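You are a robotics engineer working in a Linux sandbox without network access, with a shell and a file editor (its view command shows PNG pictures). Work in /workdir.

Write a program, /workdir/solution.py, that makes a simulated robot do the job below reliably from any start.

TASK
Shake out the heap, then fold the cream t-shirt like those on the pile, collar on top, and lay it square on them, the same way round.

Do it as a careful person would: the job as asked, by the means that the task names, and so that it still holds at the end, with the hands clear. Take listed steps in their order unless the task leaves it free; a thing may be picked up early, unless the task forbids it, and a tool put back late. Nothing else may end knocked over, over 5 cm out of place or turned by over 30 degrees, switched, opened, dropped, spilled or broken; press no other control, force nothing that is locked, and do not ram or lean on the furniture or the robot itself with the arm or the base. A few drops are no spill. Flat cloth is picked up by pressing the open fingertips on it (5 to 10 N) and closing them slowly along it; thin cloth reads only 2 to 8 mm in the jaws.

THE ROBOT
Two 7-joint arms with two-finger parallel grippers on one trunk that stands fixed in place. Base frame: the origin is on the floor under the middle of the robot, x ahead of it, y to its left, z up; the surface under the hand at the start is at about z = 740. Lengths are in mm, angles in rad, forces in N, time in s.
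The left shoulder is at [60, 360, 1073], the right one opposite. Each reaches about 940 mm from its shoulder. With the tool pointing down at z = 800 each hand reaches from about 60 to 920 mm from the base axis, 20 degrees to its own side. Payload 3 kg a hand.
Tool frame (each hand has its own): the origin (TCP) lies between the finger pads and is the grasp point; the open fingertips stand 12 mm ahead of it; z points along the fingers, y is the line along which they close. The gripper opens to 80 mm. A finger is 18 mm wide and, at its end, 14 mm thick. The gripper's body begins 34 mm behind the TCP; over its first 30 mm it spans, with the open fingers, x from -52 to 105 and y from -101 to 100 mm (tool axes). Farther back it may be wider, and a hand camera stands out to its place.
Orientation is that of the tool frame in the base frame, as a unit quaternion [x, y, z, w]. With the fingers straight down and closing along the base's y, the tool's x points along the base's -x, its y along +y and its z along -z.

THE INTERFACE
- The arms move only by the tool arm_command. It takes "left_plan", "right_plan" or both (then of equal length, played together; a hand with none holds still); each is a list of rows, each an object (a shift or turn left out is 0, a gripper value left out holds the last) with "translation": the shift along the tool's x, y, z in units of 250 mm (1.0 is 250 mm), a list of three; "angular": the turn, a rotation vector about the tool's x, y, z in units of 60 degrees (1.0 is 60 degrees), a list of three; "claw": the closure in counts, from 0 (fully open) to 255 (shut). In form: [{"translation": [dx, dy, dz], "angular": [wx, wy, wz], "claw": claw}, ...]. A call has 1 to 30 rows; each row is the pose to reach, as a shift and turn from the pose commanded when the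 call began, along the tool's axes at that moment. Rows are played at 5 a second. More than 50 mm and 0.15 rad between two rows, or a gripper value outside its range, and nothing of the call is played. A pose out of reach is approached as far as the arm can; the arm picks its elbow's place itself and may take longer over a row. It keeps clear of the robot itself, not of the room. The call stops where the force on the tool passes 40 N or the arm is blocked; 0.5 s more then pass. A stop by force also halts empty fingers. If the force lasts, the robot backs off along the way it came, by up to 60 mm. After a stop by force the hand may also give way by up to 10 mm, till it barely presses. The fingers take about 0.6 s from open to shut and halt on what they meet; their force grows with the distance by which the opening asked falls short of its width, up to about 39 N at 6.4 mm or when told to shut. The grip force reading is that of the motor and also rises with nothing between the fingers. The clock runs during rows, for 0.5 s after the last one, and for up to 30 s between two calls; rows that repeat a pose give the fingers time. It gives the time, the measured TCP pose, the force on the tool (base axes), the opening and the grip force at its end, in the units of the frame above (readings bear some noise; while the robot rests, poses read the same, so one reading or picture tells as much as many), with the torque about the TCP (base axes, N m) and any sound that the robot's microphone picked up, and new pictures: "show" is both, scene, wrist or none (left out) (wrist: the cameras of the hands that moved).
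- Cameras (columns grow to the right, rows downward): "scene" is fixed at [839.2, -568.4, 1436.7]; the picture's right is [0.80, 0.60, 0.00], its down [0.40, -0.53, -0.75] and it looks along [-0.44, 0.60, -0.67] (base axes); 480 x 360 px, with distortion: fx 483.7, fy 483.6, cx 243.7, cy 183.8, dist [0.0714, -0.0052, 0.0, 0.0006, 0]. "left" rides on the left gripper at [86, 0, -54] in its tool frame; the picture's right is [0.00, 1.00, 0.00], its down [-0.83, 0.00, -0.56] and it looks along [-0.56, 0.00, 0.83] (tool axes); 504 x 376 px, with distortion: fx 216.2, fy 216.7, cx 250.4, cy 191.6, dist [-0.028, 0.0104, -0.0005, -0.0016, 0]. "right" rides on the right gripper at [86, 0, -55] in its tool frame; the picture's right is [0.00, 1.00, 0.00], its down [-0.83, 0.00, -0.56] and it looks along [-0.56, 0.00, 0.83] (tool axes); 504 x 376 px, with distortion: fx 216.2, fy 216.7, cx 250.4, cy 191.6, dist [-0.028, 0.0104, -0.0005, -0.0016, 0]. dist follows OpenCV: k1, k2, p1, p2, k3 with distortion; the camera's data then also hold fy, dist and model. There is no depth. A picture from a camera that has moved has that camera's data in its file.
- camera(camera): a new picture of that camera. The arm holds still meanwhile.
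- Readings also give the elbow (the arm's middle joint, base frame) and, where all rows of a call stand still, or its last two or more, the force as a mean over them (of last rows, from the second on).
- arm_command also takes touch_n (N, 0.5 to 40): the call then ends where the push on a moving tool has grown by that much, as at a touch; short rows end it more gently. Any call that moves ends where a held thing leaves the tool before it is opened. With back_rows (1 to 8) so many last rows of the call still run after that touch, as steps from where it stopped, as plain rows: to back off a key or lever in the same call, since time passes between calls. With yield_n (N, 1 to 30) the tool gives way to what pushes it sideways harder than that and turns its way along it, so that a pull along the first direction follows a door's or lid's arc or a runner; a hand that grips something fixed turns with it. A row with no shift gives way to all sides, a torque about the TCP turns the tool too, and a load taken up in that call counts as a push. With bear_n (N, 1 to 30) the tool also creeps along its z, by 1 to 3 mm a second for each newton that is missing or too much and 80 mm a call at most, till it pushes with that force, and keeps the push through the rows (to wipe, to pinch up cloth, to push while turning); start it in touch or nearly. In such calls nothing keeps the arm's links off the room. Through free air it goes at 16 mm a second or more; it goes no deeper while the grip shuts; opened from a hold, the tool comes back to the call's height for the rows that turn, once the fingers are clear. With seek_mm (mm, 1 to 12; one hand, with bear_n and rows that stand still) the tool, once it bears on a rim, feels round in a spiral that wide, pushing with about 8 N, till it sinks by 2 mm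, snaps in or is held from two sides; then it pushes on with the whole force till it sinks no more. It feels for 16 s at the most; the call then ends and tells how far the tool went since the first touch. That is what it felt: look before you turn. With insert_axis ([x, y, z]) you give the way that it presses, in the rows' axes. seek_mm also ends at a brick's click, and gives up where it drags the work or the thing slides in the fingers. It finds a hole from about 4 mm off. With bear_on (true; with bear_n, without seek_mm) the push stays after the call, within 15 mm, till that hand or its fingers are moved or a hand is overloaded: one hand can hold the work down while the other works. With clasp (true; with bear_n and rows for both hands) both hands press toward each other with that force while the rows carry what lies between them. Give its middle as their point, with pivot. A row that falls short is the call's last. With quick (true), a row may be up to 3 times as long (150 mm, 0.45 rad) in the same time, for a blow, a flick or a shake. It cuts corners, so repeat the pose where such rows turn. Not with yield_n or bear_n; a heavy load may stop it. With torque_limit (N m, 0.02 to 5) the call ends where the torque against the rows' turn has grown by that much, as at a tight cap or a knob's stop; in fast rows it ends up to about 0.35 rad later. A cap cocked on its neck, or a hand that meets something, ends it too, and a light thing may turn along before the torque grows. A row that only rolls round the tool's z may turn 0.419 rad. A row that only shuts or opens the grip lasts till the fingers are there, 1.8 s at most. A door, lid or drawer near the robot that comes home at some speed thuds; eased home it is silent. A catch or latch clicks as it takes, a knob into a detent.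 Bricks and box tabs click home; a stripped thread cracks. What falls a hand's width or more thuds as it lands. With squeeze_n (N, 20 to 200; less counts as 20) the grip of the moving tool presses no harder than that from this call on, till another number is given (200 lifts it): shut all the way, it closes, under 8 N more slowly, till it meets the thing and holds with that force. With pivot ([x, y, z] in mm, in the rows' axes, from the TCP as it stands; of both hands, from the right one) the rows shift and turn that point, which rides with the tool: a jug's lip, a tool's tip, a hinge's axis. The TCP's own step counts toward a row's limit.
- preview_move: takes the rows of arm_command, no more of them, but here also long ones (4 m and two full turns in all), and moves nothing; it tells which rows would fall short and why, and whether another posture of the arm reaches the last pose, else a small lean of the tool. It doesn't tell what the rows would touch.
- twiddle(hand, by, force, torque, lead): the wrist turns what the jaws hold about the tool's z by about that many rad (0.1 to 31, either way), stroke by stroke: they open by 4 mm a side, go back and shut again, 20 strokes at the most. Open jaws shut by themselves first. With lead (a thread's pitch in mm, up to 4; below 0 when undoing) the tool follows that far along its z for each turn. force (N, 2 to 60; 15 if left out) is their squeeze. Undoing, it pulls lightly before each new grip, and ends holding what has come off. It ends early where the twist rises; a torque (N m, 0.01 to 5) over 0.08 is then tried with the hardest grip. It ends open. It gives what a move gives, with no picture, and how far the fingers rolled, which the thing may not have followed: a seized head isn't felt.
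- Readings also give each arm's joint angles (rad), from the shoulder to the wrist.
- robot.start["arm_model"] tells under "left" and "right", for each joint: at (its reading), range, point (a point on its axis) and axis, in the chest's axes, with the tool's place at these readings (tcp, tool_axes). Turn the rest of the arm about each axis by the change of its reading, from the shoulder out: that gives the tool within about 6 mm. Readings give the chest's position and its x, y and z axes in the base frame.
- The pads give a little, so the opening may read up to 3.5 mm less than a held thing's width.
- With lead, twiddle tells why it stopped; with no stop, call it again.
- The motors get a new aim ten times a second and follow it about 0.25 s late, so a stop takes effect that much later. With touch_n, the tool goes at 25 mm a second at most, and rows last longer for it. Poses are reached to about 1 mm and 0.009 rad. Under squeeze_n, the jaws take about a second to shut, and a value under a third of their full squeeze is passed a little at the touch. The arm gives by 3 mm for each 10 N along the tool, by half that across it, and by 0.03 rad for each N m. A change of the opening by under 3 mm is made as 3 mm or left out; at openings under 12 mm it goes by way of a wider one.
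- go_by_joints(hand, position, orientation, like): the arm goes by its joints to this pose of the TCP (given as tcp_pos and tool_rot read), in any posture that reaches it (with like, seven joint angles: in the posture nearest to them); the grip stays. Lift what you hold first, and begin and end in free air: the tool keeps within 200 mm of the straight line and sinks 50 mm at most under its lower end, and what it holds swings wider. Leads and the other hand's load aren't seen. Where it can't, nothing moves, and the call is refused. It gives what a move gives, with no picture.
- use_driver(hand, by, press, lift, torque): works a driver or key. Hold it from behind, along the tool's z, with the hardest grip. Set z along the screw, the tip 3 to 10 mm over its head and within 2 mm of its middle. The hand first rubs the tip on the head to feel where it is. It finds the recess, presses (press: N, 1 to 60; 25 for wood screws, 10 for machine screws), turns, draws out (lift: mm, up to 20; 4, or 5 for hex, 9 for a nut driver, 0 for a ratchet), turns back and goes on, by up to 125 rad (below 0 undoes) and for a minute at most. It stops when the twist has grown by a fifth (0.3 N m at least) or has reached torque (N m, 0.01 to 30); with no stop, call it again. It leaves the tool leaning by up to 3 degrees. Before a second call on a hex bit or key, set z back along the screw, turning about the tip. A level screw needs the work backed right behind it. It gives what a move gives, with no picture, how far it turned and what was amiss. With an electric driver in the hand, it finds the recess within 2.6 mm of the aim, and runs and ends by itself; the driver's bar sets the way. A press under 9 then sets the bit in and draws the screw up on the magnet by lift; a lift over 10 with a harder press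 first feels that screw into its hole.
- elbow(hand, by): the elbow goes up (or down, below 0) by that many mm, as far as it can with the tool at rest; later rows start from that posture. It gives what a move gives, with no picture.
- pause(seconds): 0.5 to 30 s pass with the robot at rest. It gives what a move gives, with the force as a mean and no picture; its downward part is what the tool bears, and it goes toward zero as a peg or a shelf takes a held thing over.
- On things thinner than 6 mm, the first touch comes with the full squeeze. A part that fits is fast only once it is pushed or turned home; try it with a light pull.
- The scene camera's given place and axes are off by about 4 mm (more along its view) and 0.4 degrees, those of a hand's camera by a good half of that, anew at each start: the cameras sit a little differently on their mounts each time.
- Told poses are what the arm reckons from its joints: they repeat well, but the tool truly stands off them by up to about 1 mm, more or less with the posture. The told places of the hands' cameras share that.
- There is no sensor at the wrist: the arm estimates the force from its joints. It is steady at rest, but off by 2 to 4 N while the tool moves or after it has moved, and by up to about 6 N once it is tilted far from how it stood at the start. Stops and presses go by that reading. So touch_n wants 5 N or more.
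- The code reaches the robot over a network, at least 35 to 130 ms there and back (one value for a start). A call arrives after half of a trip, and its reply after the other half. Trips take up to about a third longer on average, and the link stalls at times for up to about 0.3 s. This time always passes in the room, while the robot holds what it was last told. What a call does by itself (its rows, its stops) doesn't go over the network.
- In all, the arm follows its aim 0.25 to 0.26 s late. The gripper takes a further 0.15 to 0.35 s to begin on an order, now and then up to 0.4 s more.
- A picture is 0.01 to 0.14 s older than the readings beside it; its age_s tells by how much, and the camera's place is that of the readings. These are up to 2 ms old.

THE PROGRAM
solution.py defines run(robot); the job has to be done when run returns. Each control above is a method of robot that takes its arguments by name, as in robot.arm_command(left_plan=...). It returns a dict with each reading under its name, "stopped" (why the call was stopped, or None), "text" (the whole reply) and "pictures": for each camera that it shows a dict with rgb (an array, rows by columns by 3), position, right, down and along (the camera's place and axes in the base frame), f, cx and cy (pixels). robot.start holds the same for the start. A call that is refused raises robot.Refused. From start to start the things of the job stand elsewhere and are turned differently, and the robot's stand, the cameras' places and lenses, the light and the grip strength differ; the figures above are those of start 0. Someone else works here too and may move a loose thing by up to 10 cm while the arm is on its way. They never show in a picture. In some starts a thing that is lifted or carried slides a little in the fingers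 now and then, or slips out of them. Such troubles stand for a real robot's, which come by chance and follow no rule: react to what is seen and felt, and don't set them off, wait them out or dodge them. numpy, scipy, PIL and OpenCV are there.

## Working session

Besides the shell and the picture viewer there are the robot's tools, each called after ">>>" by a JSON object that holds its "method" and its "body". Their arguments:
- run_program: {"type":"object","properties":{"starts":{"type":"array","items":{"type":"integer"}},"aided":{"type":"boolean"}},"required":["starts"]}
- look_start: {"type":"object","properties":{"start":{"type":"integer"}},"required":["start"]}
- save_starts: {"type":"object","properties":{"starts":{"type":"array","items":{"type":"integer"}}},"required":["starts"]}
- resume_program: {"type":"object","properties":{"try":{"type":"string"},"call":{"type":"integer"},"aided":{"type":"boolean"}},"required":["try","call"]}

Start 0 reads:
clock: 0.0
left_tcp_pos: [627.2, 124.0, 1072.4]
left_tool_rot: [0.0, 1.0, 0.001, -0.001]
left_contact_force: [0.0, 0.0, 0.0]
left_moment: [0.0, 0.0, 0.0]
left_width: 80.0
left_finger_force: 0.0
left_joint angles: [0.312, 0.201, 0.089, 1.805, -0.021, 1.138, 0.408]
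left_elbow: [194.0, 309.1, 1366.0]
right_tcp_pos: [463.0, -355.1, 1062.7]
right_tool_rot: [-0.001, 1.0, 0.0, 0.0]
right_contact_force: [0.0, 0.0, 0.0]
right_moment: [0.0, 0.0, 0.0]
right_width: 80.0
right_finger_force: 0.0
right_joint angles: [-0.002, -0.433, 0.012, 2.538, 0.007, 1.037, 0.003]
right_elbow: [2.9, -359.0, 1394.1]
chest position: [-0.1, -0.1, 1073.1]
chest axes: [[1.0, 0.0004, 0.0], [-0.0004, 1.0, 0.0], [0.0, 0.0, 1.0]]
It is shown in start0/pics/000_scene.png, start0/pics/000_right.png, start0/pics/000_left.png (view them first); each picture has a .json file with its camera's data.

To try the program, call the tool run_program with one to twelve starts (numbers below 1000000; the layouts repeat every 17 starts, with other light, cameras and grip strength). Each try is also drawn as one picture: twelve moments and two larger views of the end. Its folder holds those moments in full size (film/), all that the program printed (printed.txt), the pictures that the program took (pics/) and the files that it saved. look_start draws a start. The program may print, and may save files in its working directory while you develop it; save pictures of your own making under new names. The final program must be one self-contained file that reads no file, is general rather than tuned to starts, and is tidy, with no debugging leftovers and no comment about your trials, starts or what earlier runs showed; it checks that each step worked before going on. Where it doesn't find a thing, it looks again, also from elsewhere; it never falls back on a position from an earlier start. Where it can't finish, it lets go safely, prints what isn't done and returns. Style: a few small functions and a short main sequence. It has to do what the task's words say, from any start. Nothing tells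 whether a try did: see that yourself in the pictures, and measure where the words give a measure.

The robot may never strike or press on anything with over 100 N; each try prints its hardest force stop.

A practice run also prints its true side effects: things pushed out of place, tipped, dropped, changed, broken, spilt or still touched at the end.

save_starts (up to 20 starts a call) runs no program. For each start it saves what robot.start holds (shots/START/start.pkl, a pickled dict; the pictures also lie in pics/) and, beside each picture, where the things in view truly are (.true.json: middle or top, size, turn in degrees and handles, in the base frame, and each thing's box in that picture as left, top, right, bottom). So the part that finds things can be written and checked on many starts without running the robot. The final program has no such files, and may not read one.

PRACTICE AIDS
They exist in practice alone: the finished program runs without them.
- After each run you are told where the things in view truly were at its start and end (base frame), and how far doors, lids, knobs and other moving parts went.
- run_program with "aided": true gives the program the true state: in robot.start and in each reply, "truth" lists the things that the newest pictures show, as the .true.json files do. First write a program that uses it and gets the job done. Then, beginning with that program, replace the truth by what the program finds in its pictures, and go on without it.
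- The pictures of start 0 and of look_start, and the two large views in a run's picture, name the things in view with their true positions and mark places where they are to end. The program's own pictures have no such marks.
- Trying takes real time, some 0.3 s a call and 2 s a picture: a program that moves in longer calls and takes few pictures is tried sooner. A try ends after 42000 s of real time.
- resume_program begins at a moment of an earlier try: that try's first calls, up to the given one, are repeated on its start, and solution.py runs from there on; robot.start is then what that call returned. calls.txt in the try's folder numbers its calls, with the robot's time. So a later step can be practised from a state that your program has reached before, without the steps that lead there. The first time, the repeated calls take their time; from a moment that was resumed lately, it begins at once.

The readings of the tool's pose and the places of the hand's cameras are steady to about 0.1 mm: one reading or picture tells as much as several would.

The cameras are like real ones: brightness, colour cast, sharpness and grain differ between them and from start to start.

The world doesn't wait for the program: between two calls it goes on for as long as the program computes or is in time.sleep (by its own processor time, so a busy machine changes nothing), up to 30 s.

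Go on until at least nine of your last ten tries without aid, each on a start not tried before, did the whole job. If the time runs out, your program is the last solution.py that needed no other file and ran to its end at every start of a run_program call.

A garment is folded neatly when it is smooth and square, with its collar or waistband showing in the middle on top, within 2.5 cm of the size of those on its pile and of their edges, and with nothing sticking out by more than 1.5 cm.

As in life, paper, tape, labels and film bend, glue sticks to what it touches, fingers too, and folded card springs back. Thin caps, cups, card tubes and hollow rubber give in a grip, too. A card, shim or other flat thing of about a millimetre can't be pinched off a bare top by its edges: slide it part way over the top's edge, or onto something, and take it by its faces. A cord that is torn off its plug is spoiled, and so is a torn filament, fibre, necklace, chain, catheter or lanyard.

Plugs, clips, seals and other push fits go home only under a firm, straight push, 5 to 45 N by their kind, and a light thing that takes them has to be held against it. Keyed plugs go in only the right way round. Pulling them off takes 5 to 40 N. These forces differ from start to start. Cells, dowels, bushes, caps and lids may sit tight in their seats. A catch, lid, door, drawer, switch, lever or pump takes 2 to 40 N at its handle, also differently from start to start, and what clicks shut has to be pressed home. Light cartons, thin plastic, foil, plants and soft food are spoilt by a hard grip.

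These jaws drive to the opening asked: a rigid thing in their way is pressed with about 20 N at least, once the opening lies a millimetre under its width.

```bash
cd /workdir; ls -laR . | head -50; cat start0/pics/*.json; nproc; free -g; python3 -V; pip list 2>/dev/null
```

```text
.:
total 16
drwxr-xr-x  4 agent agent 4096 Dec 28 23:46 .
drwxr-xr-x 22 root  root  4096 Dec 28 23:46 ..
drwxr-xr-x  2 agent agent 4096 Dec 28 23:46 pics
drwxr-xr-x  3 agent agent 4096 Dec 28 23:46 start0

./pics:
total 8
drwxr-xr-x 2 agent agent 4096 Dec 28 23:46 .
drwxr-xr-x 4 agent agent 4096 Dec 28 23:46 ..

./start0:
total 12
drwxr-xr-x 3 agent agent 4096 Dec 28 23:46 .
drwxr-xr-x 4 agent agent 4096 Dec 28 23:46 ..
drwxr-xr-x 2 agent agent 4096 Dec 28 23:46 pics

./start0/pics:
total 744
drwxr-xr-x 2 agent agent   4096 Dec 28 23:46 .
drwxr-xr-x 3 agent agent   4096 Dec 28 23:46 ..
-rw-r--r-- 1 agent agent    272 Jan  1  1970 000_left.json
-rw-r--r-- 1 agent agent 244641 Jan  1  1970 000_left.png
-rw-r--r-- 1 agent agent    272 Jan  1  1970 000_right.json
-rw-r--r-- 1 agent agent 237469 Jan  1  1970 000_right.png
-rw-r--r-- 1 agent agent    271 Jan  1  1970 000_scene.json
-rw-r--r-- 1 agent agent 255681 Jan  1  1970 000_scene.png
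{"position": [541.5, 123.8, 1127.0], "right": [0.0002, 1.0, 0.0007], "down": [0.8281, -0.0006, 0.5605], "along": [0.5605, 0.0004, -0.8281], "f": 216.2, "cx": 250.4, "cy": 191.6, "fy": 216.7, "dist": [-0.028, 0.0104, -0.0005, -0.0016, 0], "model": "radial", "age_s": 0.028}{"position": [377.6, -354.5, 1117.6], "right": [-0.0024, 1.0, -0.0007], "down": [0.8278, 0.0024, 0.561], "along": [0.561, 0.0008, -0.8278], "f": 216.2, "cx": 250.4, "cy": 191.6, "fy": 216.7, "dist": [-0.028, 0.0104, -0.0005, -0.0016, 0], "model": "radial", "age_s": 0.023}{"position": [839.2, -568.4, 1436.7], "right": [0.8036, 0.5952, 0.0], "down": [0.3959, -0.5344, -0.7468], "along": [-0.4445, 0.6001, -0.6651], "f": 483.7, "cx": 243.7, "cy": 183.8, "fy": 483.6, "dist": [0.0714, -0.0052, 0.0, 0.0006, 0], "model": "radial", "age_s": 0.086}2
               total        used        free      shared  buff/cache   available
Mem:               3           0           3           0           0           3
Swap:              0           0           0
Python 3.13.15
```

View /workdir/start0/pics/000_scene.png

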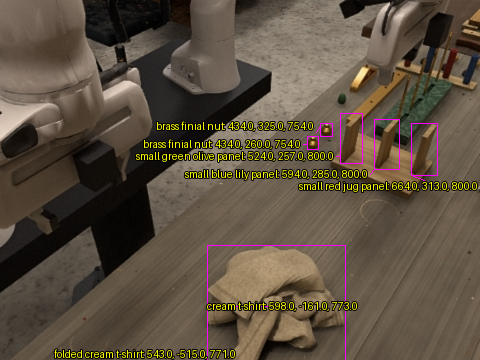

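View /workdir/start0/pics/000_right.png

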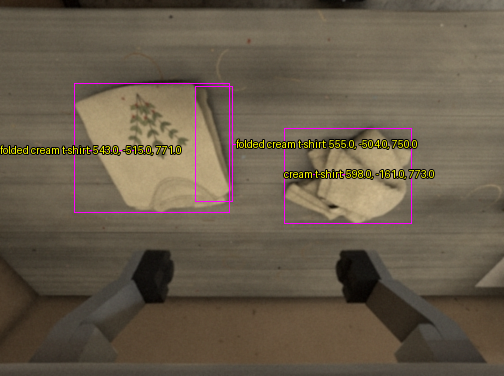

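View /workdir/start0/pics/000_left.png

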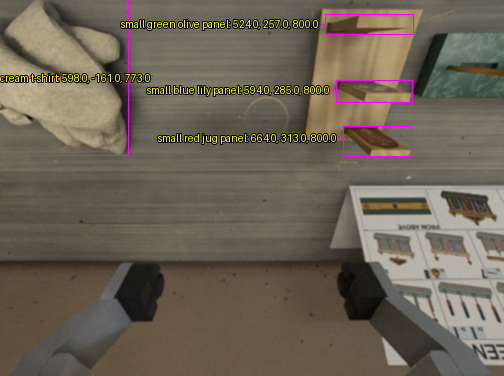

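>>> {"method": "save_starts", "body": {"starts": [0,1,2,3,4,5,6,7,8,9,10,11,12,13,14,15,16]}}

```text
shots/0: start.pkl, pics/000_scene.true.json, pics/000_right.true.json, pics/000_left.true.json
shots/1: start.pkl, pics/000_scene.true.json, pics/000_right.true.json, pics/000_left.true.json
shots/2: start.pkl, pics/000_scene.true.json, pics/000_right.true.json, pics/000_left.true.json
shots/3: start.pkl, pics/000_scene.true.json, pics/000_right.true.json, pics/000_left.true.json
shots/4: start.pkl, pics/000_scene.true.json, pics/000_right.true.json, pics/000_left.true.json
shots/5: start.pkl, pics/000_scene.true.json, pics/000_right.true.json, pics/000_left.true.json
shots/6: start.pkl, pics/000_scene.true.json, pics/000_right.true.json, pics/000_left.true.json
shots/7: start.pkl, pics/000_scene.true.json, pics/000_right.true.json, pics/000_left.true.json
shots/8: start.pkl, pics/000_scene.true.json, pics/000_right.true.json, pics/000_left.true.json
shots/9: start.pkl, pics/000_scene.true.json, pics/000_right.true.json, pics/000_left.true.json
shots/10: start.pkl, pics/000_scene.true.json, pics/000_right.true.json, pics/000_left.true.json
shots/11: start.pkl, pics/000_scene.true.json, pics/000_right.true.json, pics/000_left.true.json
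shots/12: start.pkl, pics/000_scene.true.json, pics/000_right.true.json, pics/000_left.true.json
shots/13: start.pkl, pics/000_scene.true.json, pics/000_right.true.json, pics/000_left.true.json
shots/14: start.pkl, pics/000_scene.true.json, pics/000_right.true.json, pics/000_left.true.json
shots/15: start.pkl, pics/000_scene.true.json, pics/000_right.true.json, pics/000_left.true.json
shots/16: start.pkl, pics/000_scene.true.json, pics/000_right.true.json, pics/000_left.true.json
```

```bash
cd /workdir; python3 -c "
import numpy, scipy, cv2, PIL; print(numpy.__version__, scipy.__version__, cv2.__version__, PIL.__version__)"; python3 -c "import matplotlib" ; python3 -c "import skimage"; python3 -c "import mujoco"; which gcc g++ cc; ls shots shots/0 shots/0/pics
```

```text
2.3.5 1.16.1 4.12.0 12.3.0
shots:
0
1
10
11
12
13
14
15
16
2
3
4
5
6
7
8
9

shots/0:
pics
start.pkl

shots/0/pics:
000_left.json
000_left.png
000_left.true.json
000_right.json
000_right.png
000_right.true.json
000_scene.json
000_scene.png
000_scene.true.jsonTraceback (most recent call last):
  File "<string>", line 1, in <module>
    import matplotlib
ModuleNotFoundError: No module named 'matplotlib'
Traceback (most recent call last):
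  File "<string>", line 1, in <module>
    import skimage
ModuleNotFoundError: No module named 'skimage'
which: no gcc in (/usr/local/sbin:/usr/local/bin:/usr/sbin:/usr/bin:/sbin:/bin)
which: no g++ in (/usr/local/sbin:/usr/local/bin:/usr/sbin:/usr/bin:/sbin:/bin)
which: no cc in (/usr/local/sbin:/usr/local/bin:/usr/sbin:/usr/bin:/sbin:/bin)
```

```bash
cd /workdir; cat shots/0/pics/*.true.json; python3 -c "
import pickle
s=pickle.load(open('shots/0/start.pkl','rb'))
for k,v in s.items():
    if k=='pictures':
        for c,p in v.items(): print(c,{a:(b if a!='rgb' else b.shape) for a,b in p.items()})
    else: print(k,':',v)
"
cat > mont.py <<'E'
import sys,cv2,numpy as np
def mont(files,cols,out,scale=1.0,labels=None):
    ims=[cv2.imread(f) if isinstance(f,str) else f for f in files]
    h=max(i.shape[0] for i in ims);w=max(i.shape[1] for i in ims)
    rows=(len(ims)+cols-1)//cols
    M=np.zeros((rows*h,cols*w,3),np.uint8)
    for k,i in enumerate(ims):
        r,c=divmod(k,cols);M[r*h:r*h+i.shape[0],c*w:c*w+i.shape[1]]=i
        if labels: cv2.putText(M,str(labels[k]),(c*w+4,r*h+16),0,0.55,(0,255,255),2)
    if scale!=1: M=cv2.resize(M,None,fx=scale,fy=scale,interpolation=cv2.INTER_AREA if scale<1 else cv2.INTER_CUBIC)
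    cv2.imwrite(out,M)
if __name__=='__main__':
    mont(sys.argv[4:],int(sys.argv[2]),sys.argv[1],float(sys.argv[3]),[f.split('/')[-1] for f in sys.argv[4:]])
E
python3 -c "
from mont import mont
for n,rng in enumerate([range(0,6),range(6,12),range(12,17)]):
    f=[f'shots/{s}/pics/000_{c}.png' for c in ('scene','right','left') for s in rng]
    mont(f,len(rng),f'/tmp/m{n}.png',0.66,[s for c in range(3) for s in rng])
"
```

```text
{"time_s": 0.0, "things": [{"name": "cream t-shirt", "centre": [598.0, -161.0, 773.0], "corners": [[513.0, -218.0, 776.0], [637.0, -287.0, 752.0], [715.0, -121.0, 742.0], [538.0, -62.0, 749.0]], "top_z": 831.0, "own_corners": [[569.0, -204.0, 775.0], [561.0, -180.0, 741.0], [608.0, -122.0, 741.0], [614.0, -280.0, 751.0]], "lies_open": 0.17, "neck": [661.0, -173.0, 742.0], "box": [-12, -3, 128, 155]}, {"name": "small blue lily panel", "centre": [594.0, 285.0, 800.0], "size": [54.0, 10.0, 108.0], "yaw": -90.0, "tilt": 0, "foot_top_z": [746.0, 854.0], "box": [336, 80, 412, 102]}, {"name": "small green olive panel", "centre": [524.0, 257.0, 800.0], "size": [54.0, 10.0, 108.0], "yaw": -90.0, "tilt": 0, "foot_top_z": [746.0, 854.0], "box": [325, 14, 413, 34]}, {"name": "small red jug panel", "centre": [664.0, 313.0, 800.0], "size": [54.0, 10.0, 108.0], "yaw": -90.0, "tilt": 0, "foot_top_z": [746.0, 854.0], "box": [343, 126, 411, 156]}, {"name": "folded cream t-shirt", "centre": [543.0, -515.0, 771.0], "size": [215.0, 244.0, 21.0], "yaw": -81.0, "tilt": 0, "foot_top_z": [761.0, 781.0]}, {"name": "folded cream t-shirt", "centre": [555.0, -504.0, 750.0], "size": [215.0, 244.0, 21.0], "yaw": -84.0, "tilt": 0, "foot_top_z": [738.0, 762.0]}, {"name": "brass finial nut", "centre": [434.0, 260.0, 754.0], "size": [26.0, 26.0, 28.0], "yaw": 90.0, "tilt": 0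, "foot_top_z": [740.0, 768.0]}, {"name": "brass finial nut", "centre": [434.0, 325.0, 754.0], "size": [26.0, 26.0, 28.0], "yaw": 90.0, "tilt": 0, "foot_top_z": [740.0, 768.0]}]}{"time_s": 0.0, "things": [{"name": "cream t-shirt", "centre": [598.0, -161.0, 773.0], "corners": [[513.0, -218.0, 776.0], [637.0, -287.0, 752.0], [715.0, -121.0, 742.0], [538.0, -62.0, 749.0]], "top_z": 831.0, "own_corners": [[569.0, -204.0, 775.0], [561.0, -180.0, 741.0], [608.0, -122.0, 741.0], [614.0, -280.0, 751.0]], "lies_open": 0.17, "neck": [661.0, -173.0, 742.0], "box": [284, 128, 411, 223]}, {"name": "small blue lily panel", "centre": [594.0, 285.0, 800.0], "size": [54.0, 10.0, 108.0], "yaw": -90.0, "tilt": 0, "foot_top_z": [746.0, 854.0]}, {"name": "small green olive panel", "centre": [524.0, 257.0, 800.0], "size": [54.0, 10.0, 108.0], "yaw": -90.0, "tilt": 0, "foot_top_z": [746.0, 854.0]}, {"name": "small red jug panel", "centre": [664.0, 313.0, 800.0], "size": [54.0, 10.0, 108.0], "yaw": -90.0, "tilt": 0, "foot_top_z": [746.0, 854.0]}, {"name": "folded cream t-shirt", "centre": [543.0, -515.0, 771.0], "size": [215.0, 244.0, 21.0], "yaw": -81.0, "tilt": 0, "foot_top_z": [761.0, 781.0], "box": [74, 83, 229, 212]}, {"name": "folded cream t-shirt", "centre": [555.0, -504.0, 750.0], "size": [215.0, 244.0, 21.0], "yaw": -84.0, "tilt": 0, "foot_top_z": [738.0, 762.0], "box": [195, 86, 232, 201]}, {"name": "brass finial nut", "centre": [434.0, 260.0, 754.0], "size": [26.0, 26.0, 28.0], "yaw": 90.0, "tilt": 0, "foot_top_z": [740.0, 768.0]}, {"name": "brass finial nut", "centre": [434.0, 325.0, 754.0], "size": [26.0, 26.0, 28.0], "yaw": 90.0, "tilt": 0, "foot_top_z": [740.0, 768.0]}]}{"time_s": 0.0, "things": [{"name": "cream t-shirt", "centre": [598.0, -161.0, 773.0], "corners": [[513.0, -218.0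, 776.0], [637.0, -287.0, 752.0], [715.0, -121.0, 742.0], [538.0, -62.0, 749.0]], "top_z": 831.0, "own_corners": [[569.0, -204.0, 775.0], [561.0, -180.0, 741.0], [608.0, -122.0, 741.0], [614.0, -280.0, 751.0]], "lies_open": 0.17, "neck": [661.0, -173.0, 742.0], "box": [207, 245, 345, 369]}, {"name": "small blue lily panel", "centre": [594.0, 285.0, 800.0], "size": [54.0, 10.0, 108.0], "yaw": -90.0, "tilt": 0, "foot_top_z": [746.0, 854.0], "box": [374, 119, 399, 169]}, {"name": "small green olive panel", "centre": [524.0, 257.0, 800.0], "size": [54.0, 10.0, 108.0], "yaw": -90.0, "tilt": 0, "foot_top_z": [746.0, 854.0], "box": [340, 113, 362, 163]}, {"name": "small red jug panel", "centre": [664.0, 313.0, 800.0], "size": [54.0, 10.0, 108.0], "yaw": -90.0, "tilt": 0, "foot_top_z": [746.0, 854.0], "box": [411, 123, 437, 175]}, {"name": "folded cream t-shirt", "centre": [543.0, -515.0, 771.0], "size": [215.0, 244.0, 21.0], "yaw": -81.0, "tilt": 0, "foot_top_z": [761.0, 781.0], "box": [54, 367, 66, 370]}, {"name": "folded cream t-shirt", "centre": [555.0, -504.0, 750.0], "size": [215.0, 244.0, 21.0], "yaw": -84.0, "tilt": 0, "foot_top_z": [738.0, 762.0]}, {"name": "brass finial nut", "centre": [434.0, 260.0, 754.0], "size": [26.0, 26.0, 28.0], "yaw": 90.0, "tilt": 0, "foot_top_z": [740.0, 768.0], "box": [307, 136, 318, 149]}, {"name": "brass finial nut", "centre": [434.0, 325.0, 754.0], "size": [26.0, 26.0, 28.0], "yaw": 90.0, "tilt": 0, "foot_top_z": [740.0, 768.0], "box": [320, 123, 332, 136]}]}stopped : None
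text : clock: 0.0
left_tcp_pos: [627.2, 124.0, 1072.4]
left_tool_rot: [0.0, 1.0, 0.001, -0.001]
left_contact_force: [0.0, 0.0, 0.0]
left_moment: [0.0, 0.0, 0.0]
left_width: 80.0
left_finger_force: 0.0
left_joint angles: [0.312, 0.201, 0.089, 1.805, -0.021, 1.138, 0.408]
left_elbow: [194.0, 309.1, 1366.0]
right_tcp_pos: [463.0, -355.1, 1062.7]
right_tool_rot: [-0.001, 1.0, 0.0, 0.0]
right_contact_force: [0.0, 0.0, 0.0]
right_moment: [0.0, 0.0, 0.0]
right_width: 80.0
right_finger_force: 0.0
right_joint angles: [-0.002, -0.433, 0.012, 2.538, 0.007, 1.037, 0.003]
right_elbow: [2.9, -359.0, 1394.1]
chest position: [-0.1, -0.1, 1073.1]
chest axes: [[1.0, 0.0004, 0.0], [-0.0004, 1.0, 0.0], [0.0, 0.0, 1.0]]
clock : 0.0
left_tcp_pos : [627.2, 124.0, 1072.4]
left_tool_rot : [0.0, 1.0, 0.001, -0.001]
left_contact_force : [0.0, 0.0, 0.0]
left_moment : [0.0, 0.0, 0.0]
left_width : 80.0
left_finger_force : 0.0
left_joint angles : [0.312, 0.201, 0.089, 1.805, -0.021, 1.138, 0.408]
left_elbow : [194.0, 309.1, 1366.0]
right_tcp_pos : [463.0, -355.1, 1062.7]
right_tool_rot : [-0.001, 1.0, 0.0, 0.0]
right_contact_force : [0.0, 0.0, 0.0]
right_moment : [0.0, 0.0, 0.0]
right_width : 80.0
right_finger_force : 0.0
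right_joint angles : [-0.002, -0.433, 0.012, 2.538, 0.007, 1.037, 0.003]
right_elbow : [2.9, -359.0, 1394.1]
chest position : [-0.1, -0.1, 1073.1]
chest axes : [[1.0, 0.0004, 0.0], [-0.0004, 1.0, 0.0], [0.0, 0.0, 1.0]]
scene {'position': array([ 839.2, -568.4, 1436.7]), 'right': array([0.8036, 0.5952, 0.    ]), 'down': array([ 0.3959, -0.5344, -0.7468]), 'along': array([-0.4445,  0.6001, -0.6651]), 'f': 483.7, 'cx': 243.7, 'cy': 183.8, 'fy': 483.6, 'dist': array([ 0.0714, -0.0052,  0.    ,  0.0006,  0.    ]), 'model': 'radial', 'age_s': 0.086, 'rgb': (360, 480, 3)}
right {'position': array([ 377.6, -354.5, 1117.6]), 'right': array([-2.4e-03,  1.0e+00, -7.0e-04]), 'down': array([0.8278, 0.0024, 0.561 ]), 'along': array([ 5.610e-01,  8.000e-04, -8.278e-01]), 'f': 216.2, 'cx': 250.4, 'cy': 191.6, 'fy': 216.7, 'dist': array([-0.028 ,  0.0104, -0.0005, -0.0016,  0.    ]), 'model': 'radial', 'age_s': 0.023, 'rgb': (376, 504, 3)}
left {'position': array([ 541.5,  123.8, 1127. ]), 'right': array([2.e-04, 1.e+00, 7.e-04]), 'down': array([ 8.281e-01, -6.000e-04,  5.605e-01]), 'along': array([ 5.605e-01,  4.000e-04, -8.281e-01]), 'f': 216.2, 'cx': 250.4, 'cy': 191.6, 'fy': 216.7, 'dist': array([-0.028 ,  0.0104, -0.0005, -0.0016,  0.    ]), 'model': 'radial', 'age_s': 0.028, 'rgb': (376, 504, 3)}
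arm_model : {'left': {'at': [0.31224, 0.20106, 0.08971, 1.80484, -0.02059, 1.13813, 0.40823], 'range': [[-2.86234, 2.86234], [-1.72788, 1.72788], [-2.86234, 2.86234], [0.10472, 3.03687], [-2.86234, 2.86234], [-0.57596, 3.12414], [-3.64774, 2.07694]], 'point': [[60.0, 360.0, 0.0], [60.0, 360.0, 0.0], [120.0, 340.6, 309.6], [194.4, 308.9, 293.2], [546.6, 158.2, 206.5], [546.6, 158.2, 206.5], [627.2, 123.4, 99.4]], 'axis': [[0.0, 0.0, -1.0], [0.3072, 0.9516, 0.0], [-0.19, 0.0613, -0.9799], [0.3894, 0.9209, -0.0179], [-0.8326, 0.3603, 0.4207], [0.3975, 0.9176, 0.0008], [0.0011, -0.0014, 1.0]], 'slides': [False, False, False, False, False, False, False], 'tcp': [627.1, 123.5, -0.6], 'tool_axes': [[-1.0, 0.0005, 0.0011], [0.0005, 1.0, 0.0014], [-0.0011, 0.0014, -1.0]]}, 'right': {'at': [-0.00192, -0.43249, 0.01274, 2.53753, 0.00646, 1.0369, 0.00419], 'range': [[-2.86234, 2.86234], [-1.72788, 1.72788], [-2.86234, 2.86234], [0.10472, 3.03687], [-2.86234, 2.86234], [-0.57596, 3.12414], [-3.64774, 2.07694]], 'point': [[60.0, -360.0, 0.0], [60.0, -360.0, 0.0], [-72.4, -359.7, 286.9], [2.5, -358.8, 321.5], [374.9, -355.9, 196.9], [374.9, -355.9, 196.9], [462.9, -355.3, 89.9]], 'axis': [[0.0, 0.0, 1.0], [0.002, 1.0, 0.0], [-0.4191, 0.0008, 0.9079], [-0.0097, 0.9999, -0.0054], [0.8606, 0.0056, -0.5092], [-0.0064, 1.0, 0.0001], [-0.0005, 0.0001, -1.0]], 'slides': [False, False, False, False, False, False, False], 'tcp': [462.8, -355.3, -10.1], 'tool_axes': [[-1.0, -0.0022, 0.0005], [-0.0022, 1.0, 0.0001], [-0.0005, 0.0001, -1.0]]}}
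```

View /tmp/m0.png

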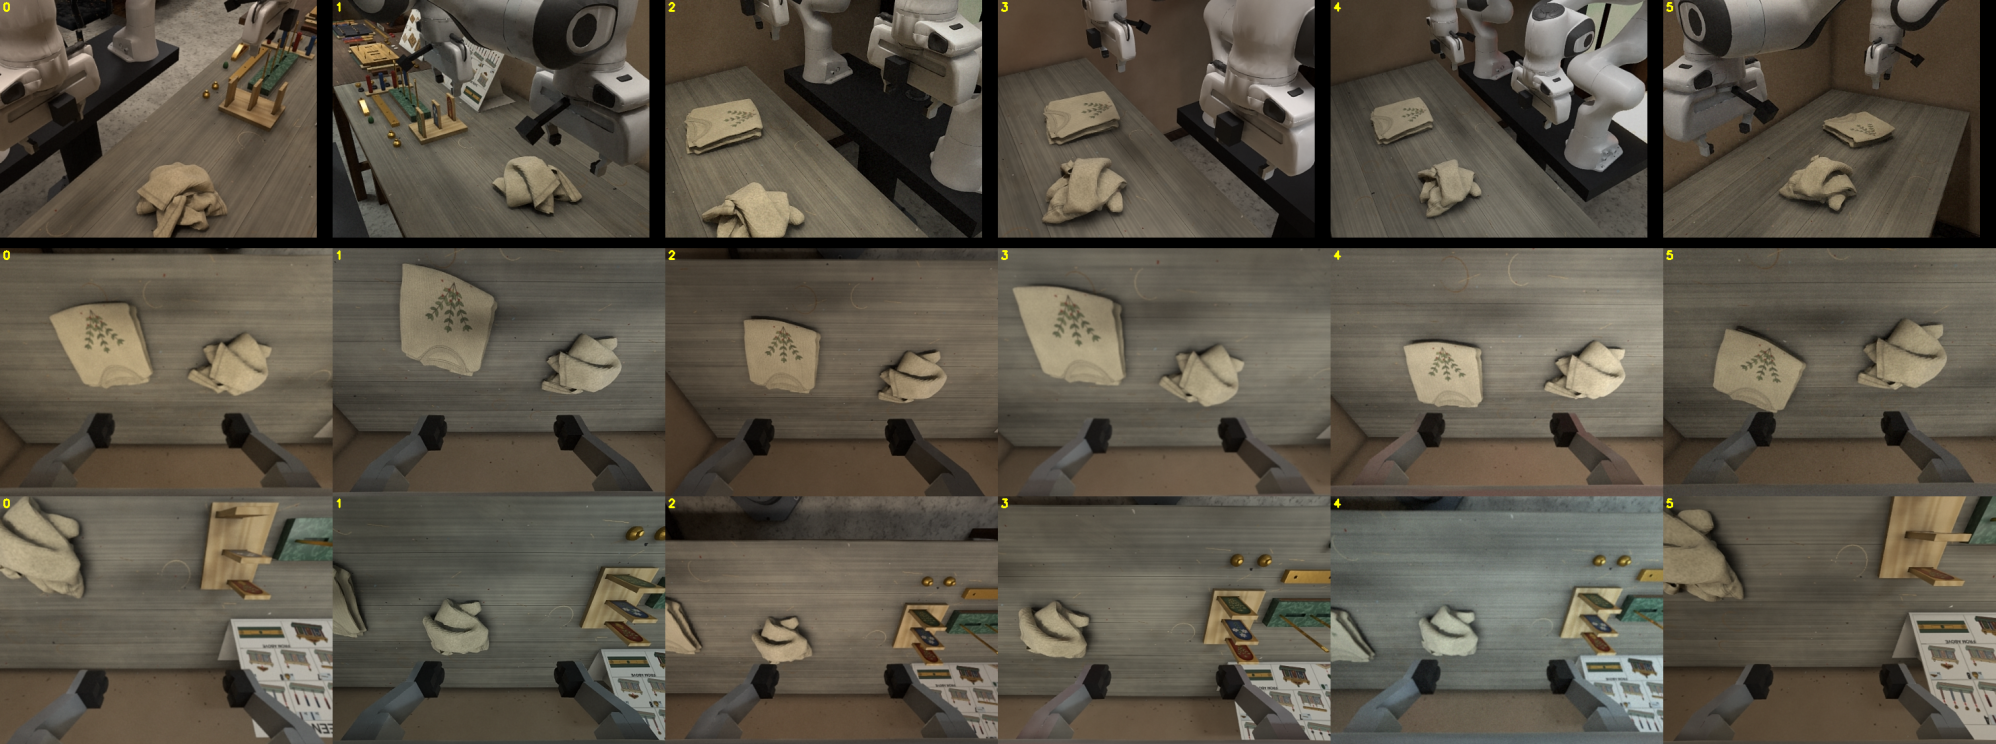

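View /tmp/m1.png

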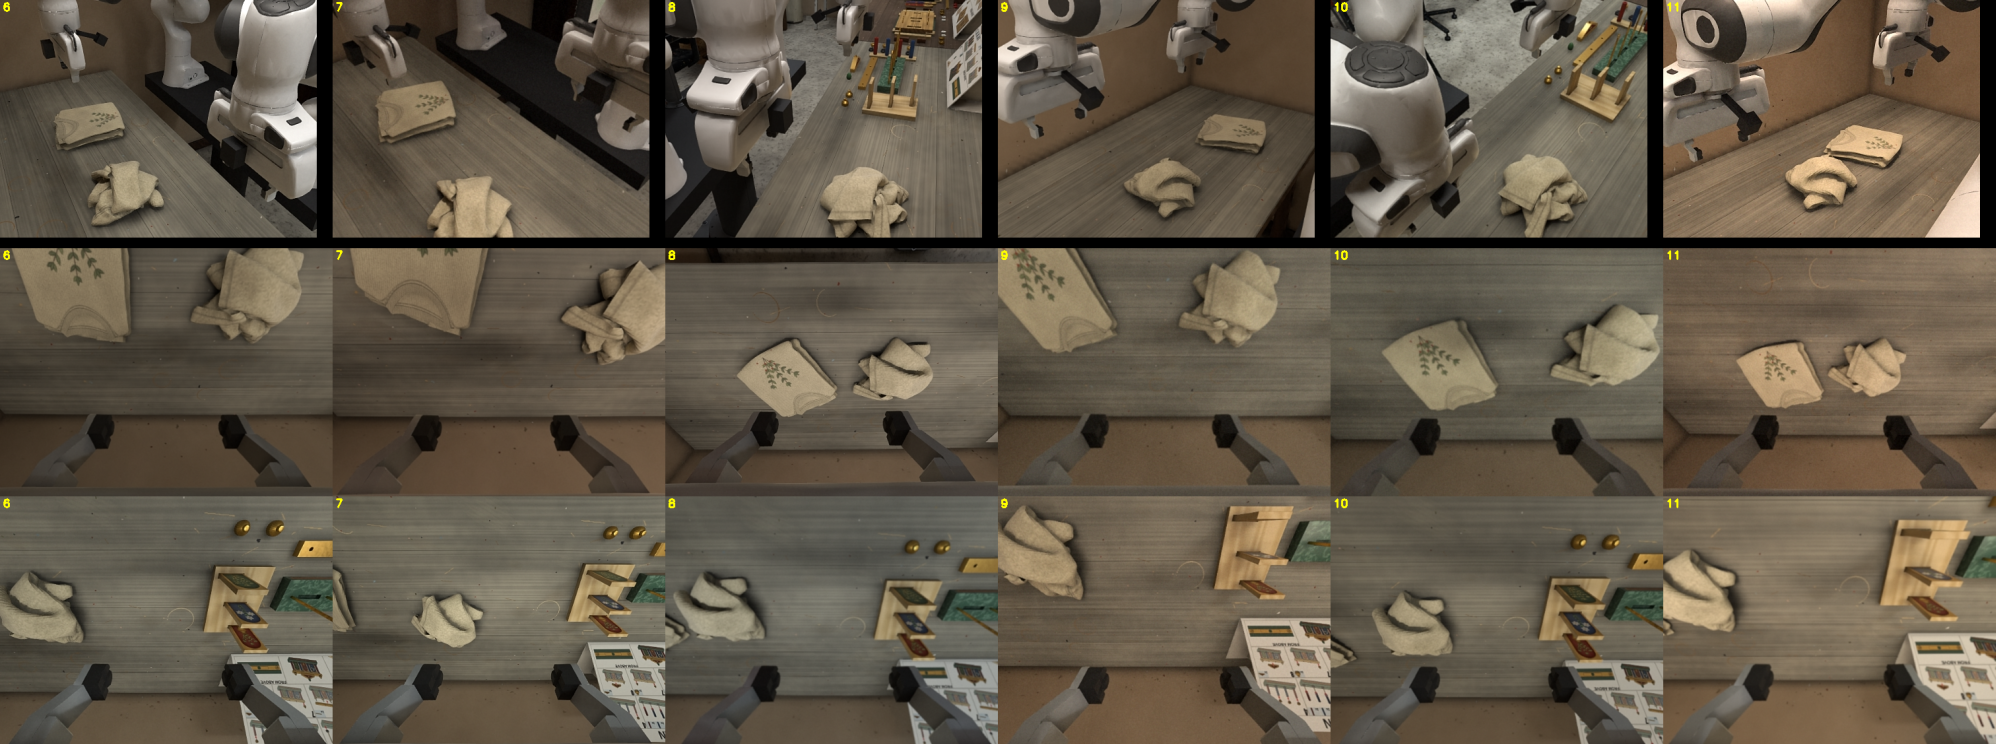

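View /tmp/m2.png

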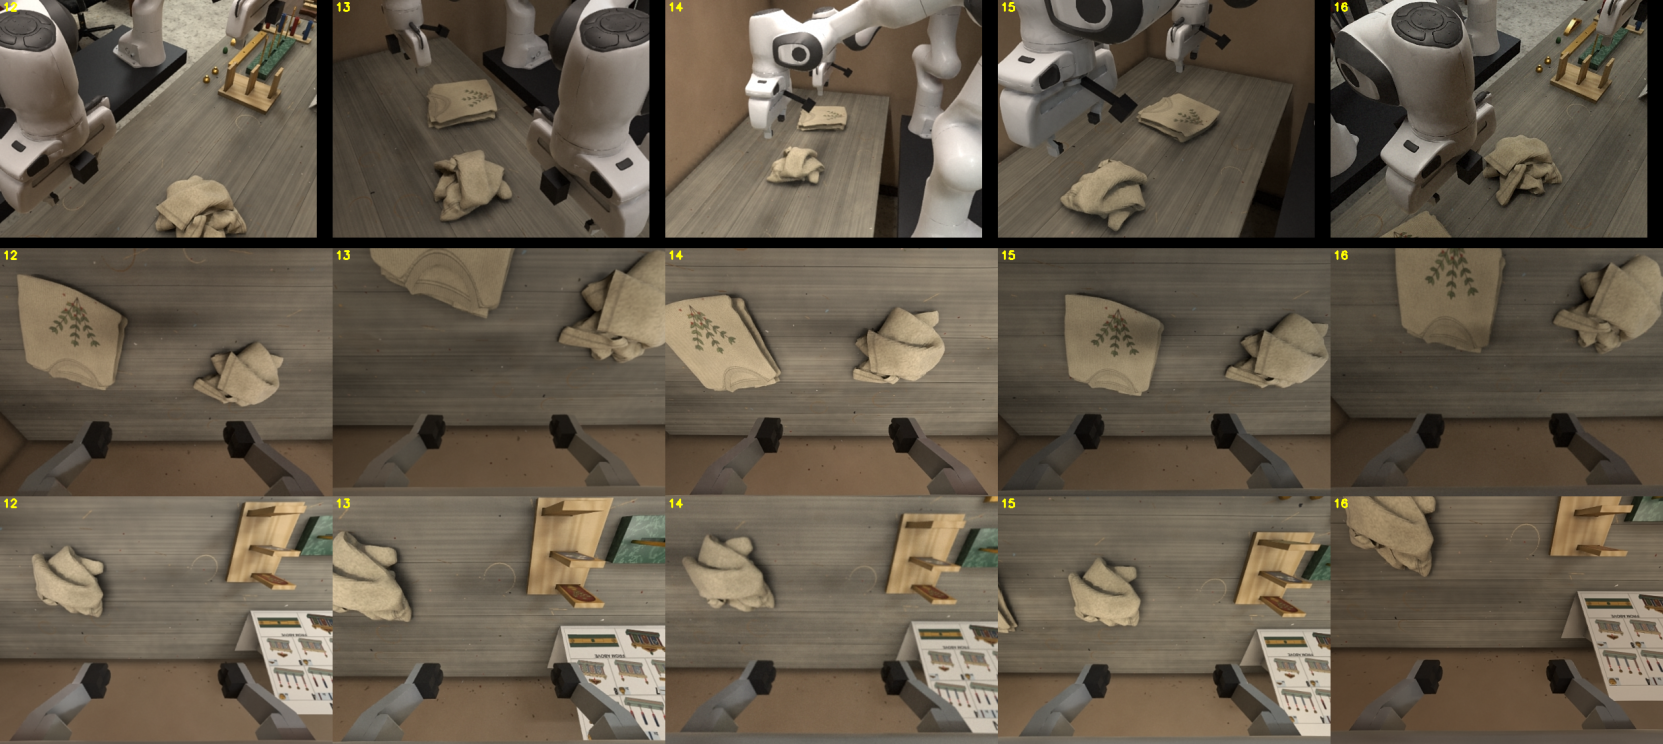

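```bash
cd /workdir; python3 -c "
import json,numpy as np,pickle
for s in range(17):
    T=json.load(open(f'shots/{s}/pics/000_right.true.json'))['things']
    st=pickle.load(open(f'shots/{s}/start.pkl','rb'))
    print('==',s, st['left_tcp_pos'],st['right_tcp_pos'],st['chest position'],st['chest axes'][0], st['pictures']['scene']['position'])
    for t in T:
        if t['name']=='cream t-shirt': print('  heap',t['centre'],t['own_corners'],t['neck'],t['lies_open'],t['top_z'])
        elif 'fold' in t['name']: print('  pile',t['centre'],t['size'],t['yaw'],t['foot_top_z'])
    print('  ',[(t['name'][:12],t['centre']) for t in T if 'shirt' not in t['name']])
"
```

```text
== 0 [627.2, 124.0, 1072.4] [463.0, -355.1, 1062.7] [-0.1, -0.1, 1073.1] [1.0, 0.0004, 0.0] [ 839.2 -568.4 1436.7]
  heap [598.0, -161.0, 773.0] [[569.0, -204.0, 775.0], [561.0, -180.0, 741.0], [608.0, -122.0, 741.0], [614.0, -280.0, 751.0]] [661.0, -173.0, 742.0] 0.17 831.0
  pile [543.0, -515.0, 771.0] [215.0, 244.0, 21.0] -81.0 [761.0, 781.0]
  pile [555.0, -504.0, 750.0] [215.0, 244.0, 21.0] -84.0 [738.0, 762.0]
   [('small blue l', [594.0, 285.0, 800.0]), ('small green ', [524.0, 257.0, 800.0]), ('small red ju', [664.0, 313.0, 800.0]), ('brass finial', [434.0, 260.0, 754.0]), ('brass finial', [434.0, 325.0, 754.0])]
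== 1 [406.0, 60.8, 1057.2] [454.4, -309.7, 1063.1] [0.0, -0.0, 1072.9] [1.0, 0.0, 0.0] [ 124.8 -597.6 1343.4]
  heap [592.0, -62.0, 773.0] [[581.0, -112.0, 775.0], [565.0, -93.0, 741.0], [587.0, -22.0, 741.0], [651.0, -167.0, 751.0]] [654.0, -49.0, 742.0] 0.18 832.0
  pile [477.0, -438.0, 771.0] [215.0, 244.0, 21.0] -108.0 [761.0, 781.0]
  pile [487.0, -437.0, 750.0] [215.0, 244.0, 21.0] -111.0 [738.0, 762.0]
   [('small green ', [424.0, 357.0, 800.0]), ('small blue l', [494.0, 385.0, 800.0]), ('brass finial', [334.0, 360.0, 754.0])]
== 2 [343.4, 383.7, 1090.7] [406.5, -60.2, 1096.8] [0.0, -0.0, 1072.9] [1.0, 0.0, 0.0] [ 730.9  708.2 1378.2]
  heap [604.0, 213.0, 773.0] [[599.0, 162.0, 775.0], [580.0, 179.0, 741.0], [594.0, 252.0, 741.0], [675.0, 116.0, 751.0]] [664.0, 233.0, 742.0] 0.17 832.0
  pile [531.0, -206.0, 771.0] [215.0, 244.0, 21.0] -100.0 [761.0, 781.0]
  pile [540.0, -210.0, 750.0] [215.0, 244.0, 21.0] -102.0 [738.0, 762.0]
   [('small green ', [474.0, 657.0, 800.0]), ('brass finial', [384.0, 660.0, 754.0])]
== 3 [408.5, 40.4, 1044.4] [435.1, -399.9, 1037.2] [-0.1, 0.0, 1072.9] [1.0, 0.0004, 0.0] [ 725.9  300.2 1380.9]
  heap [589.0, -283.0, 773.0] [[555.0, -322.0, 775.0], [550.0, -297.0, 741.0], [604.0, -245.0, 741.0], [590.0, -403.0, 751.0]] [649.0, -301.0, 742.0] 0.17 832.0
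  pile [481.0, -605.0, 771.0] [215.0, 244.0, 21.0] -97.0 [761.0, 781.0]
  pile [491.0, -608.0, 750.0] [215.0, 244.0, 21.0] -99.0 [738.0, 762.0]
   [('small green ', [474.0, 207.0, 800.0]), ('brass finial', [384.0, 210.0, 754.0]), ('small blue l', [544.0, 235.0, 800.0]), ('brass finial', [384.0, 275.0, 754.0]), ('small red ju', [614.0, 263.0, 800.0])]
== 4 [347.2, 391.2, 1079.2] [408.9, -35.3, 1059.8] [0.0, 0.0, 1073.0] [1.0, 0.0, 0.0] [ 809.2  912.7 1616. ]
  heap [568.0, 240.0, 773.0] [[548.0, 193.0, 775.0], [536.0, 214.0, 741.0], [569.0, 281.0, 741.0], [608.0, 127.0, 751.0]] [631.0, 243.0, 742.0] 0.17 832.0
  pile [580.0, -185.0, 771.0] [215.0, 244.0, 21.0] -93.0 [761.0, 781.0]
  pile [589.0, -184.0, 750.0] [215.0, 244.0, 21.0] -95.0 [738.0, 762.0]
   [('small green ', [424.0, 657.0, 800.0]), ('brass finial', [334.0, 660.0, 754.0]), ('small blue l', [494.0, 685.0, 800.0])]
== 5 [617.9, 144.9, 1044.8] [501.8, -354.7, 1031.6] [0.2, 0.2, 1073.1] [1.0, 0.0004, 0.0] [ 225.6  507.1 1306.6]
  heap [598.0, -161.0, 773.0] [[583.0, -211.0, 775.0], [569.0, -191.0, 741.0], [595.0, -121.0, 741.0], [650.0, -269.0, 751.0]] [660.0, -152.0, 742.0] 0.18 832.0
  pile [647.0, -552.0, 771.0] [215.0, 244.0, 21.0] -120.0 [761.0, 781.0]
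  pile [657.0, -549.0, 750.0] [215.0, 244.0, 21.0] -123.0 [738.0, 762.0]
   [('small blue l', [544.0, 335.0, 800.0]), ('small red ju', [614.0, 363.0, 800.0])]
== 6 [465.6, 510.6, 1026.7] [625.1, 9.0, 1058.0] [0.1, 0.2, 1073.0] [1.0, 0.0, 0.0] [ 789.9  790.  1393.1]
  heap [572.0, 191.0, 773.0] [[547.0, 146.0, 775.0], [537.0, 169.0, 741.0], [578.0, 231.0, 741.0], [600.0, 74.0, 751.0]] [635.0, 186.0, 742.0] 0.17 832.0
  pile [548.0, -174.0, 771.0] [215.0, 244.0, 21.0] -98.0 [761.0, 781.0]
  pile [557.0, -179.0, 750.0] [215.0, 244.0, 21.0] -100.0 [738.0, 762.0]
   [('small green ', [474.0, 657.0, 800.0]), ('small blue l', [544.0, 685.0, 800.0]), ('brass finial', [384.0, 660.0, 754.0]), ('small red ju', [614.0, 713.0, 800.0]), ('brass finial', [384.0, 725.0, 754.0])]
== 7 [408.1, 438.2, 1094.0] [599.5, 4.7, 1028.4] [-0.2, -0.0, 1073.1] [1.0, 0.0, 0.0] [ 806.7  612.1 1441.8]
  heap [585.0, 279.0, 773.0] [[545.0, 246.0, 775.0], [544.0, 271.0, 741.0], [605.0, 314.0, 741.0], [567.0, 160.0, 751.0]] [642.0, 251.0, 742.0] 0.18 831.0
  pile [482.0, -125.0, 771.0] [215.0, 244.0, 21.0] -111.0 [761.0, 781.0]
  pile [492.0, -123.0, 750.0] [215.0, 244.0, 21.0] -114.0 [738.0, 762.0]
   [('small green ', [424.0, 707.0, 800.0]), ('small blue l', [494.0, 735.0, 800.0]), ('brass finial', [334.0, 710.0, 754.0])]
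== 8 [485.3, -9.3, 1035.1] [447.4, -477.9, 1039.1] [-0.0, 0.1, 1073.0] [1.0, 0.0004, 0.0] [ 659.2 -816.9 1339. ]
  heap [591.0, -298.0, 773.0] [[575.0, -347.0, 775.0], [561.0, -327.0, 741.0], [589.0, -257.0, 741.0], [640.0, -407.0, 751.0]] [654.0, -291.0, 742.0] 0.17 832.0
  pile [623.0, -598.0, 771.0] [215.0, 244.0, 21.0] -58.0 [761.0, 781.0]
  pile [628.0, -589.0, 750.0] [215.0, 244.0, 21.0] -61.0 [738.0, 762.0]
   [('small green ', [524.0, 157.0, 800.0]), ('small blue l', [594.0, 185.0, 800.0]), ('brass finial', [434.0, 160.0, 754.0]), ('small red ju', [664.0, 213.0, 800.0]), ('brass finial', [434.0, 225.0, 754.0])]
== 9 [523.7, 430.3, 1082.8] [540.3, -34.8, 1077.6] [-0.1, -0.1, 1073.2] [1.0, 0.0, 0.0] [  70.8  729.6 1338.2]
  heap [507.0, 130.0, 773.0] [[482.0, 85.0, 775.0], [472.0, 108.0, 741.0], [514.0, 170.0, 741.0], [533.0, 13.0, 751.0]] [570.0, 124.0, 742.0] 0.18 831.0
  pile [498.0, -287.0, 771.0] [215.0, 244.0, 21.0] -71.0 [761.0, 781.0]
  pile [506.0, -275.0, 750.0] [215.0, 244.0, 21.0] -73.0 [738.0, 762.0]
   [('small green ', [424.0, 607.0, 800.0]), ('small blue l', [494.0, 635.0, 800.0]), ('small red ju', [564.0, 663.0, 800.0])]
== 10 [395.2, 543.3, 1018.7] [479.9, 70.7, 1015.1] [0.1, -0.1, 1073.0] [1.0, 0.0004, 0.0] [ 698.8  -56.  1480.2]
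  heap [544.0, 329.0, 773.0] [[525.0, 281.0, 775.0], [512.0, 303.0, 741.0], [544.0, 370.0, 741.0], [586.0, 217.0, 751.0]] [607.0, 333.0, 742.0] 0.18 831.0
  pile [598.0, -57.0, 771.0] [215.0, 244.0, 21.0] -69.0 [761.0, 781.0]
  pile [606.0, -46.0, 750.0] [215.0, 244.0, 21.0] -71.0 [738.0, 762.0]
   [('small green ', [424.0, 707.0, 800.0]), ('small blue l', [494.0, 735.0, 800.0]), ('brass finial', [334.0, 710.0, 754.0]), ('small red ju', [564.0, 763.0, 800.0]), ('brass finial', [334.0, 775.0, 754.0])]
== 11 [497.9, 386.6, 1033.4] [405.7, -62.3, 1079.7] [-0.1, -0.0, 1073.0] [1.0, 0.0004, 0.0] [  29.6  638.2 1302.6]
  heap [557.0, 62.0, 773.0] [[523.0, 23.0, 775.0], [518.0, 48.0, 741.0], [572.0, 100.0, 741.0], [558.0, -58.0, 751.0]] [617.0, 43.0, 742.0] 0.18 832.0
  pile [592.0, -210.0, 771.0] [215.0, 244.0, 21.0] -74.0 [761.0, 781.0]
  pile [602.0, -197.0, 750.0] [215.0, 244.0, 21.0] -76.0 [738.0, 762.0]
   [('small green ', [424.0, 557.0, 800.0]), ('small blue l', [494.0, 585.0, 800.0]), ('small red ju', [564.0, 613.0, 800.0])]
== 12 [533.7, 139.5, 1110.9] [448.8, -339.4, 1032.4] [0.2, -0.1, 1073.0] [1.0, 0.0004, 0.0] [ 758.5 -507.4 1494.5]
  heap [595.0, -132.0, 773.0] [[564.0, -174.0, 775.0], [557.0, -150.0, 741.0], [606.0, -93.0, 741.0], [607.0, -252.0, 751.0]] [657.0, -145.0, 742.0] 0.18 832.0
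  pile [491.0, -555.0, 771.0] [215.0, 244.0, 21.0] -112.0 [761.0, 781.0]
  pile [501.0, -552.0, 750.0] [215.0, 244.0, 21.0] -114.0 [738.0, 762.0]
   [('small green ', [424.0, 357.0, 800.0]), ('small blue l', [494.0, 385.0, 800.0]), ('small red ju', [564.0, 413.0, 800.0])]
== 13 [530.9, 447.5, 1027.3] [580.9, -117.6, 1003.0] [0.1, -0.0, 1073.2] [1.0, 0.0004, 0.0] [ 788.   639.1 1442.6]
  heap [559.0, 141.0, 773.0] [[535.0, 96.0, 775.0], [524.0, 118.0, 741.0], [564.0, 181.0, 741.0], [588.0, 25.0, 751.0]] [622.0, 137.0, 742.0] 0.18 832.0
  pile [419.0, -190.0, 771.0] [215.0, 244.0, 21.0] -108.0 [761.0, 781.0]
  pile [429.0, -190.0, 750.0] [215.0, 244.0, 21.0] -110.0 [738.0, 762.0]
   [('small blue l', [494.0, 585.0, 800.0]), ('small green ', [424.0, 557.0, 800.0]), ('small red ju', [564.0, 613.0, 800.0])]
== 14 [515.4, 361.5, 1078.3] [481.3, -58.6, 1028.6] [0.1, 0.1, 1073.2] [1.0, 0.0, 0.0] [ 222.8 1058.9 1472.8]
  heap [547.0, 103.0, 773.0] [[536.0, 53.0, 775.0], [520.0, 71.0, 741.0], [541.0, 143.0, 741.0], [607.0, -1.0, 751.0]] [608.0, 117.0, 742.0] 0.17 832.0
  pile [544.0, -327.0, 771.0] [215.0, 244.0, 21.0] -78.0 [761.0, 781.0]
  pile [555.0, -315.0, 750.0] [215.0, 244.0, 21.0] -81.0 [738.0, 762.0]
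   [('small green ', [424.0, 557.0, 800.0]), ('small blue l', [494.0, 585.0, 800.0]), ('small red ju', [564.0, 613.0, 800.0])]
== 15 [484.7, 406.3, 1076.1] [483.0, -44.4, 1023.8] [-0.1, -0.1, 1073.0] [1.0, 0.0, 0.0] [ 180.1  706.3 1360.3]
  heap [565.0, 250.0, 773.0] [[545.0, 203.0, 775.0], [532.0, 225.0, 741.0], [567.0, 291.0, 741.0], [604.0, 137.0, 751.0]] [628.0, 252.0, 742.0] 0.18 832.0
  pile [552.0, -162.0, 771.0] [215.0, 244.0, 21.0] -105.0 [761.0, 781.0]
  pile [562.0, -162.0, 750.0] [215.0, 244.0, 21.0] -108.0 [738.0, 762.0]
   [('small green ', [424.0, 657.0, 800.0]), ('small blue l', [494.0, 685.0, 800.0]), ('small red ju', [564.0, 713.0, 800.0]), ('brass finial', [334.0, 660.0, 754.0])]
== 16 [606.3, 175.0, 1104.9] [547.8, -334.5, 1062.3] [0.0, 0.1, 1073.0] [1.0, 0.0, 0.0] [ 771.6 -528.4 1508.2]
  heap [524.0, -61.0, 773.0] [[492.0, -102.0, 775.0], [486.0, -77.0, 741.0], [537.0, -23.0, 741.0], [531.0, -181.0, 751.0]] [586.0, -77.0, 742.0] 0.18 832.0
  pile [498.0, -436.0, 771.0] [215.0, 244.0, 21.0] -104.0 [761.0, 781.0]
  pile [508.0, -438.0, 750.0] [215.0, 244.0, 21.0] -107.0 [738.0, 762.0]
   [('small blue l', [494.0, 385.0, 800.0]), ('small red ju', [564.0, 413.0, 800.0]), ('small green ', [424.0, 357.0, 800.0])]
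```

>>> {"method": "look_start", "body": {"start": 1}}

```text
clock: 0.0
left_tcp_pos: [406.0, 60.8, 1057.2]
left_tool_rot: [0.0, 1.0, 0.0, 0.0]
left_contact_force: [0.0, 0.0, 0.0]
left_moment: [0.0, 0.0, 0.0]
left_width: 80.0
left_finger_force: 0.0
left_joint angles: [0.572, -0.255, 0.134, 2.388, 0.04, 1.007, 0.682]
left_elbow: [53.1, 351.0, 1399.0]
right_tcp_pos: [454.4, -309.7, 1063.1]
right_tool_rot: [0.0, 1.0, 0.0, 0.0]
right_contact_force: [0.0, 0.0, 0.0]
right_moment: [0.0, 0.0, 0.0]
right_width: 80.0
right_finger_force: 0.1
right_joint angles: [0.054, -0.45, 0.068, 2.552, 0.035, 1.042, 0.099]
right_elbow: [-4.1, -358.0, 1393.1]
chest position: [0.0, -0.0, 1072.9]
chest axes: [[1.0, 0.0, 0.0], [0.0, 1.0, 0.0], [0.0, 0.0, 1.0]]
pictures: runs/002_start1/pics/000_scene.png, runs/002_start1/pics/000_right.png, runs/002_start1/pics/000_left.png
```

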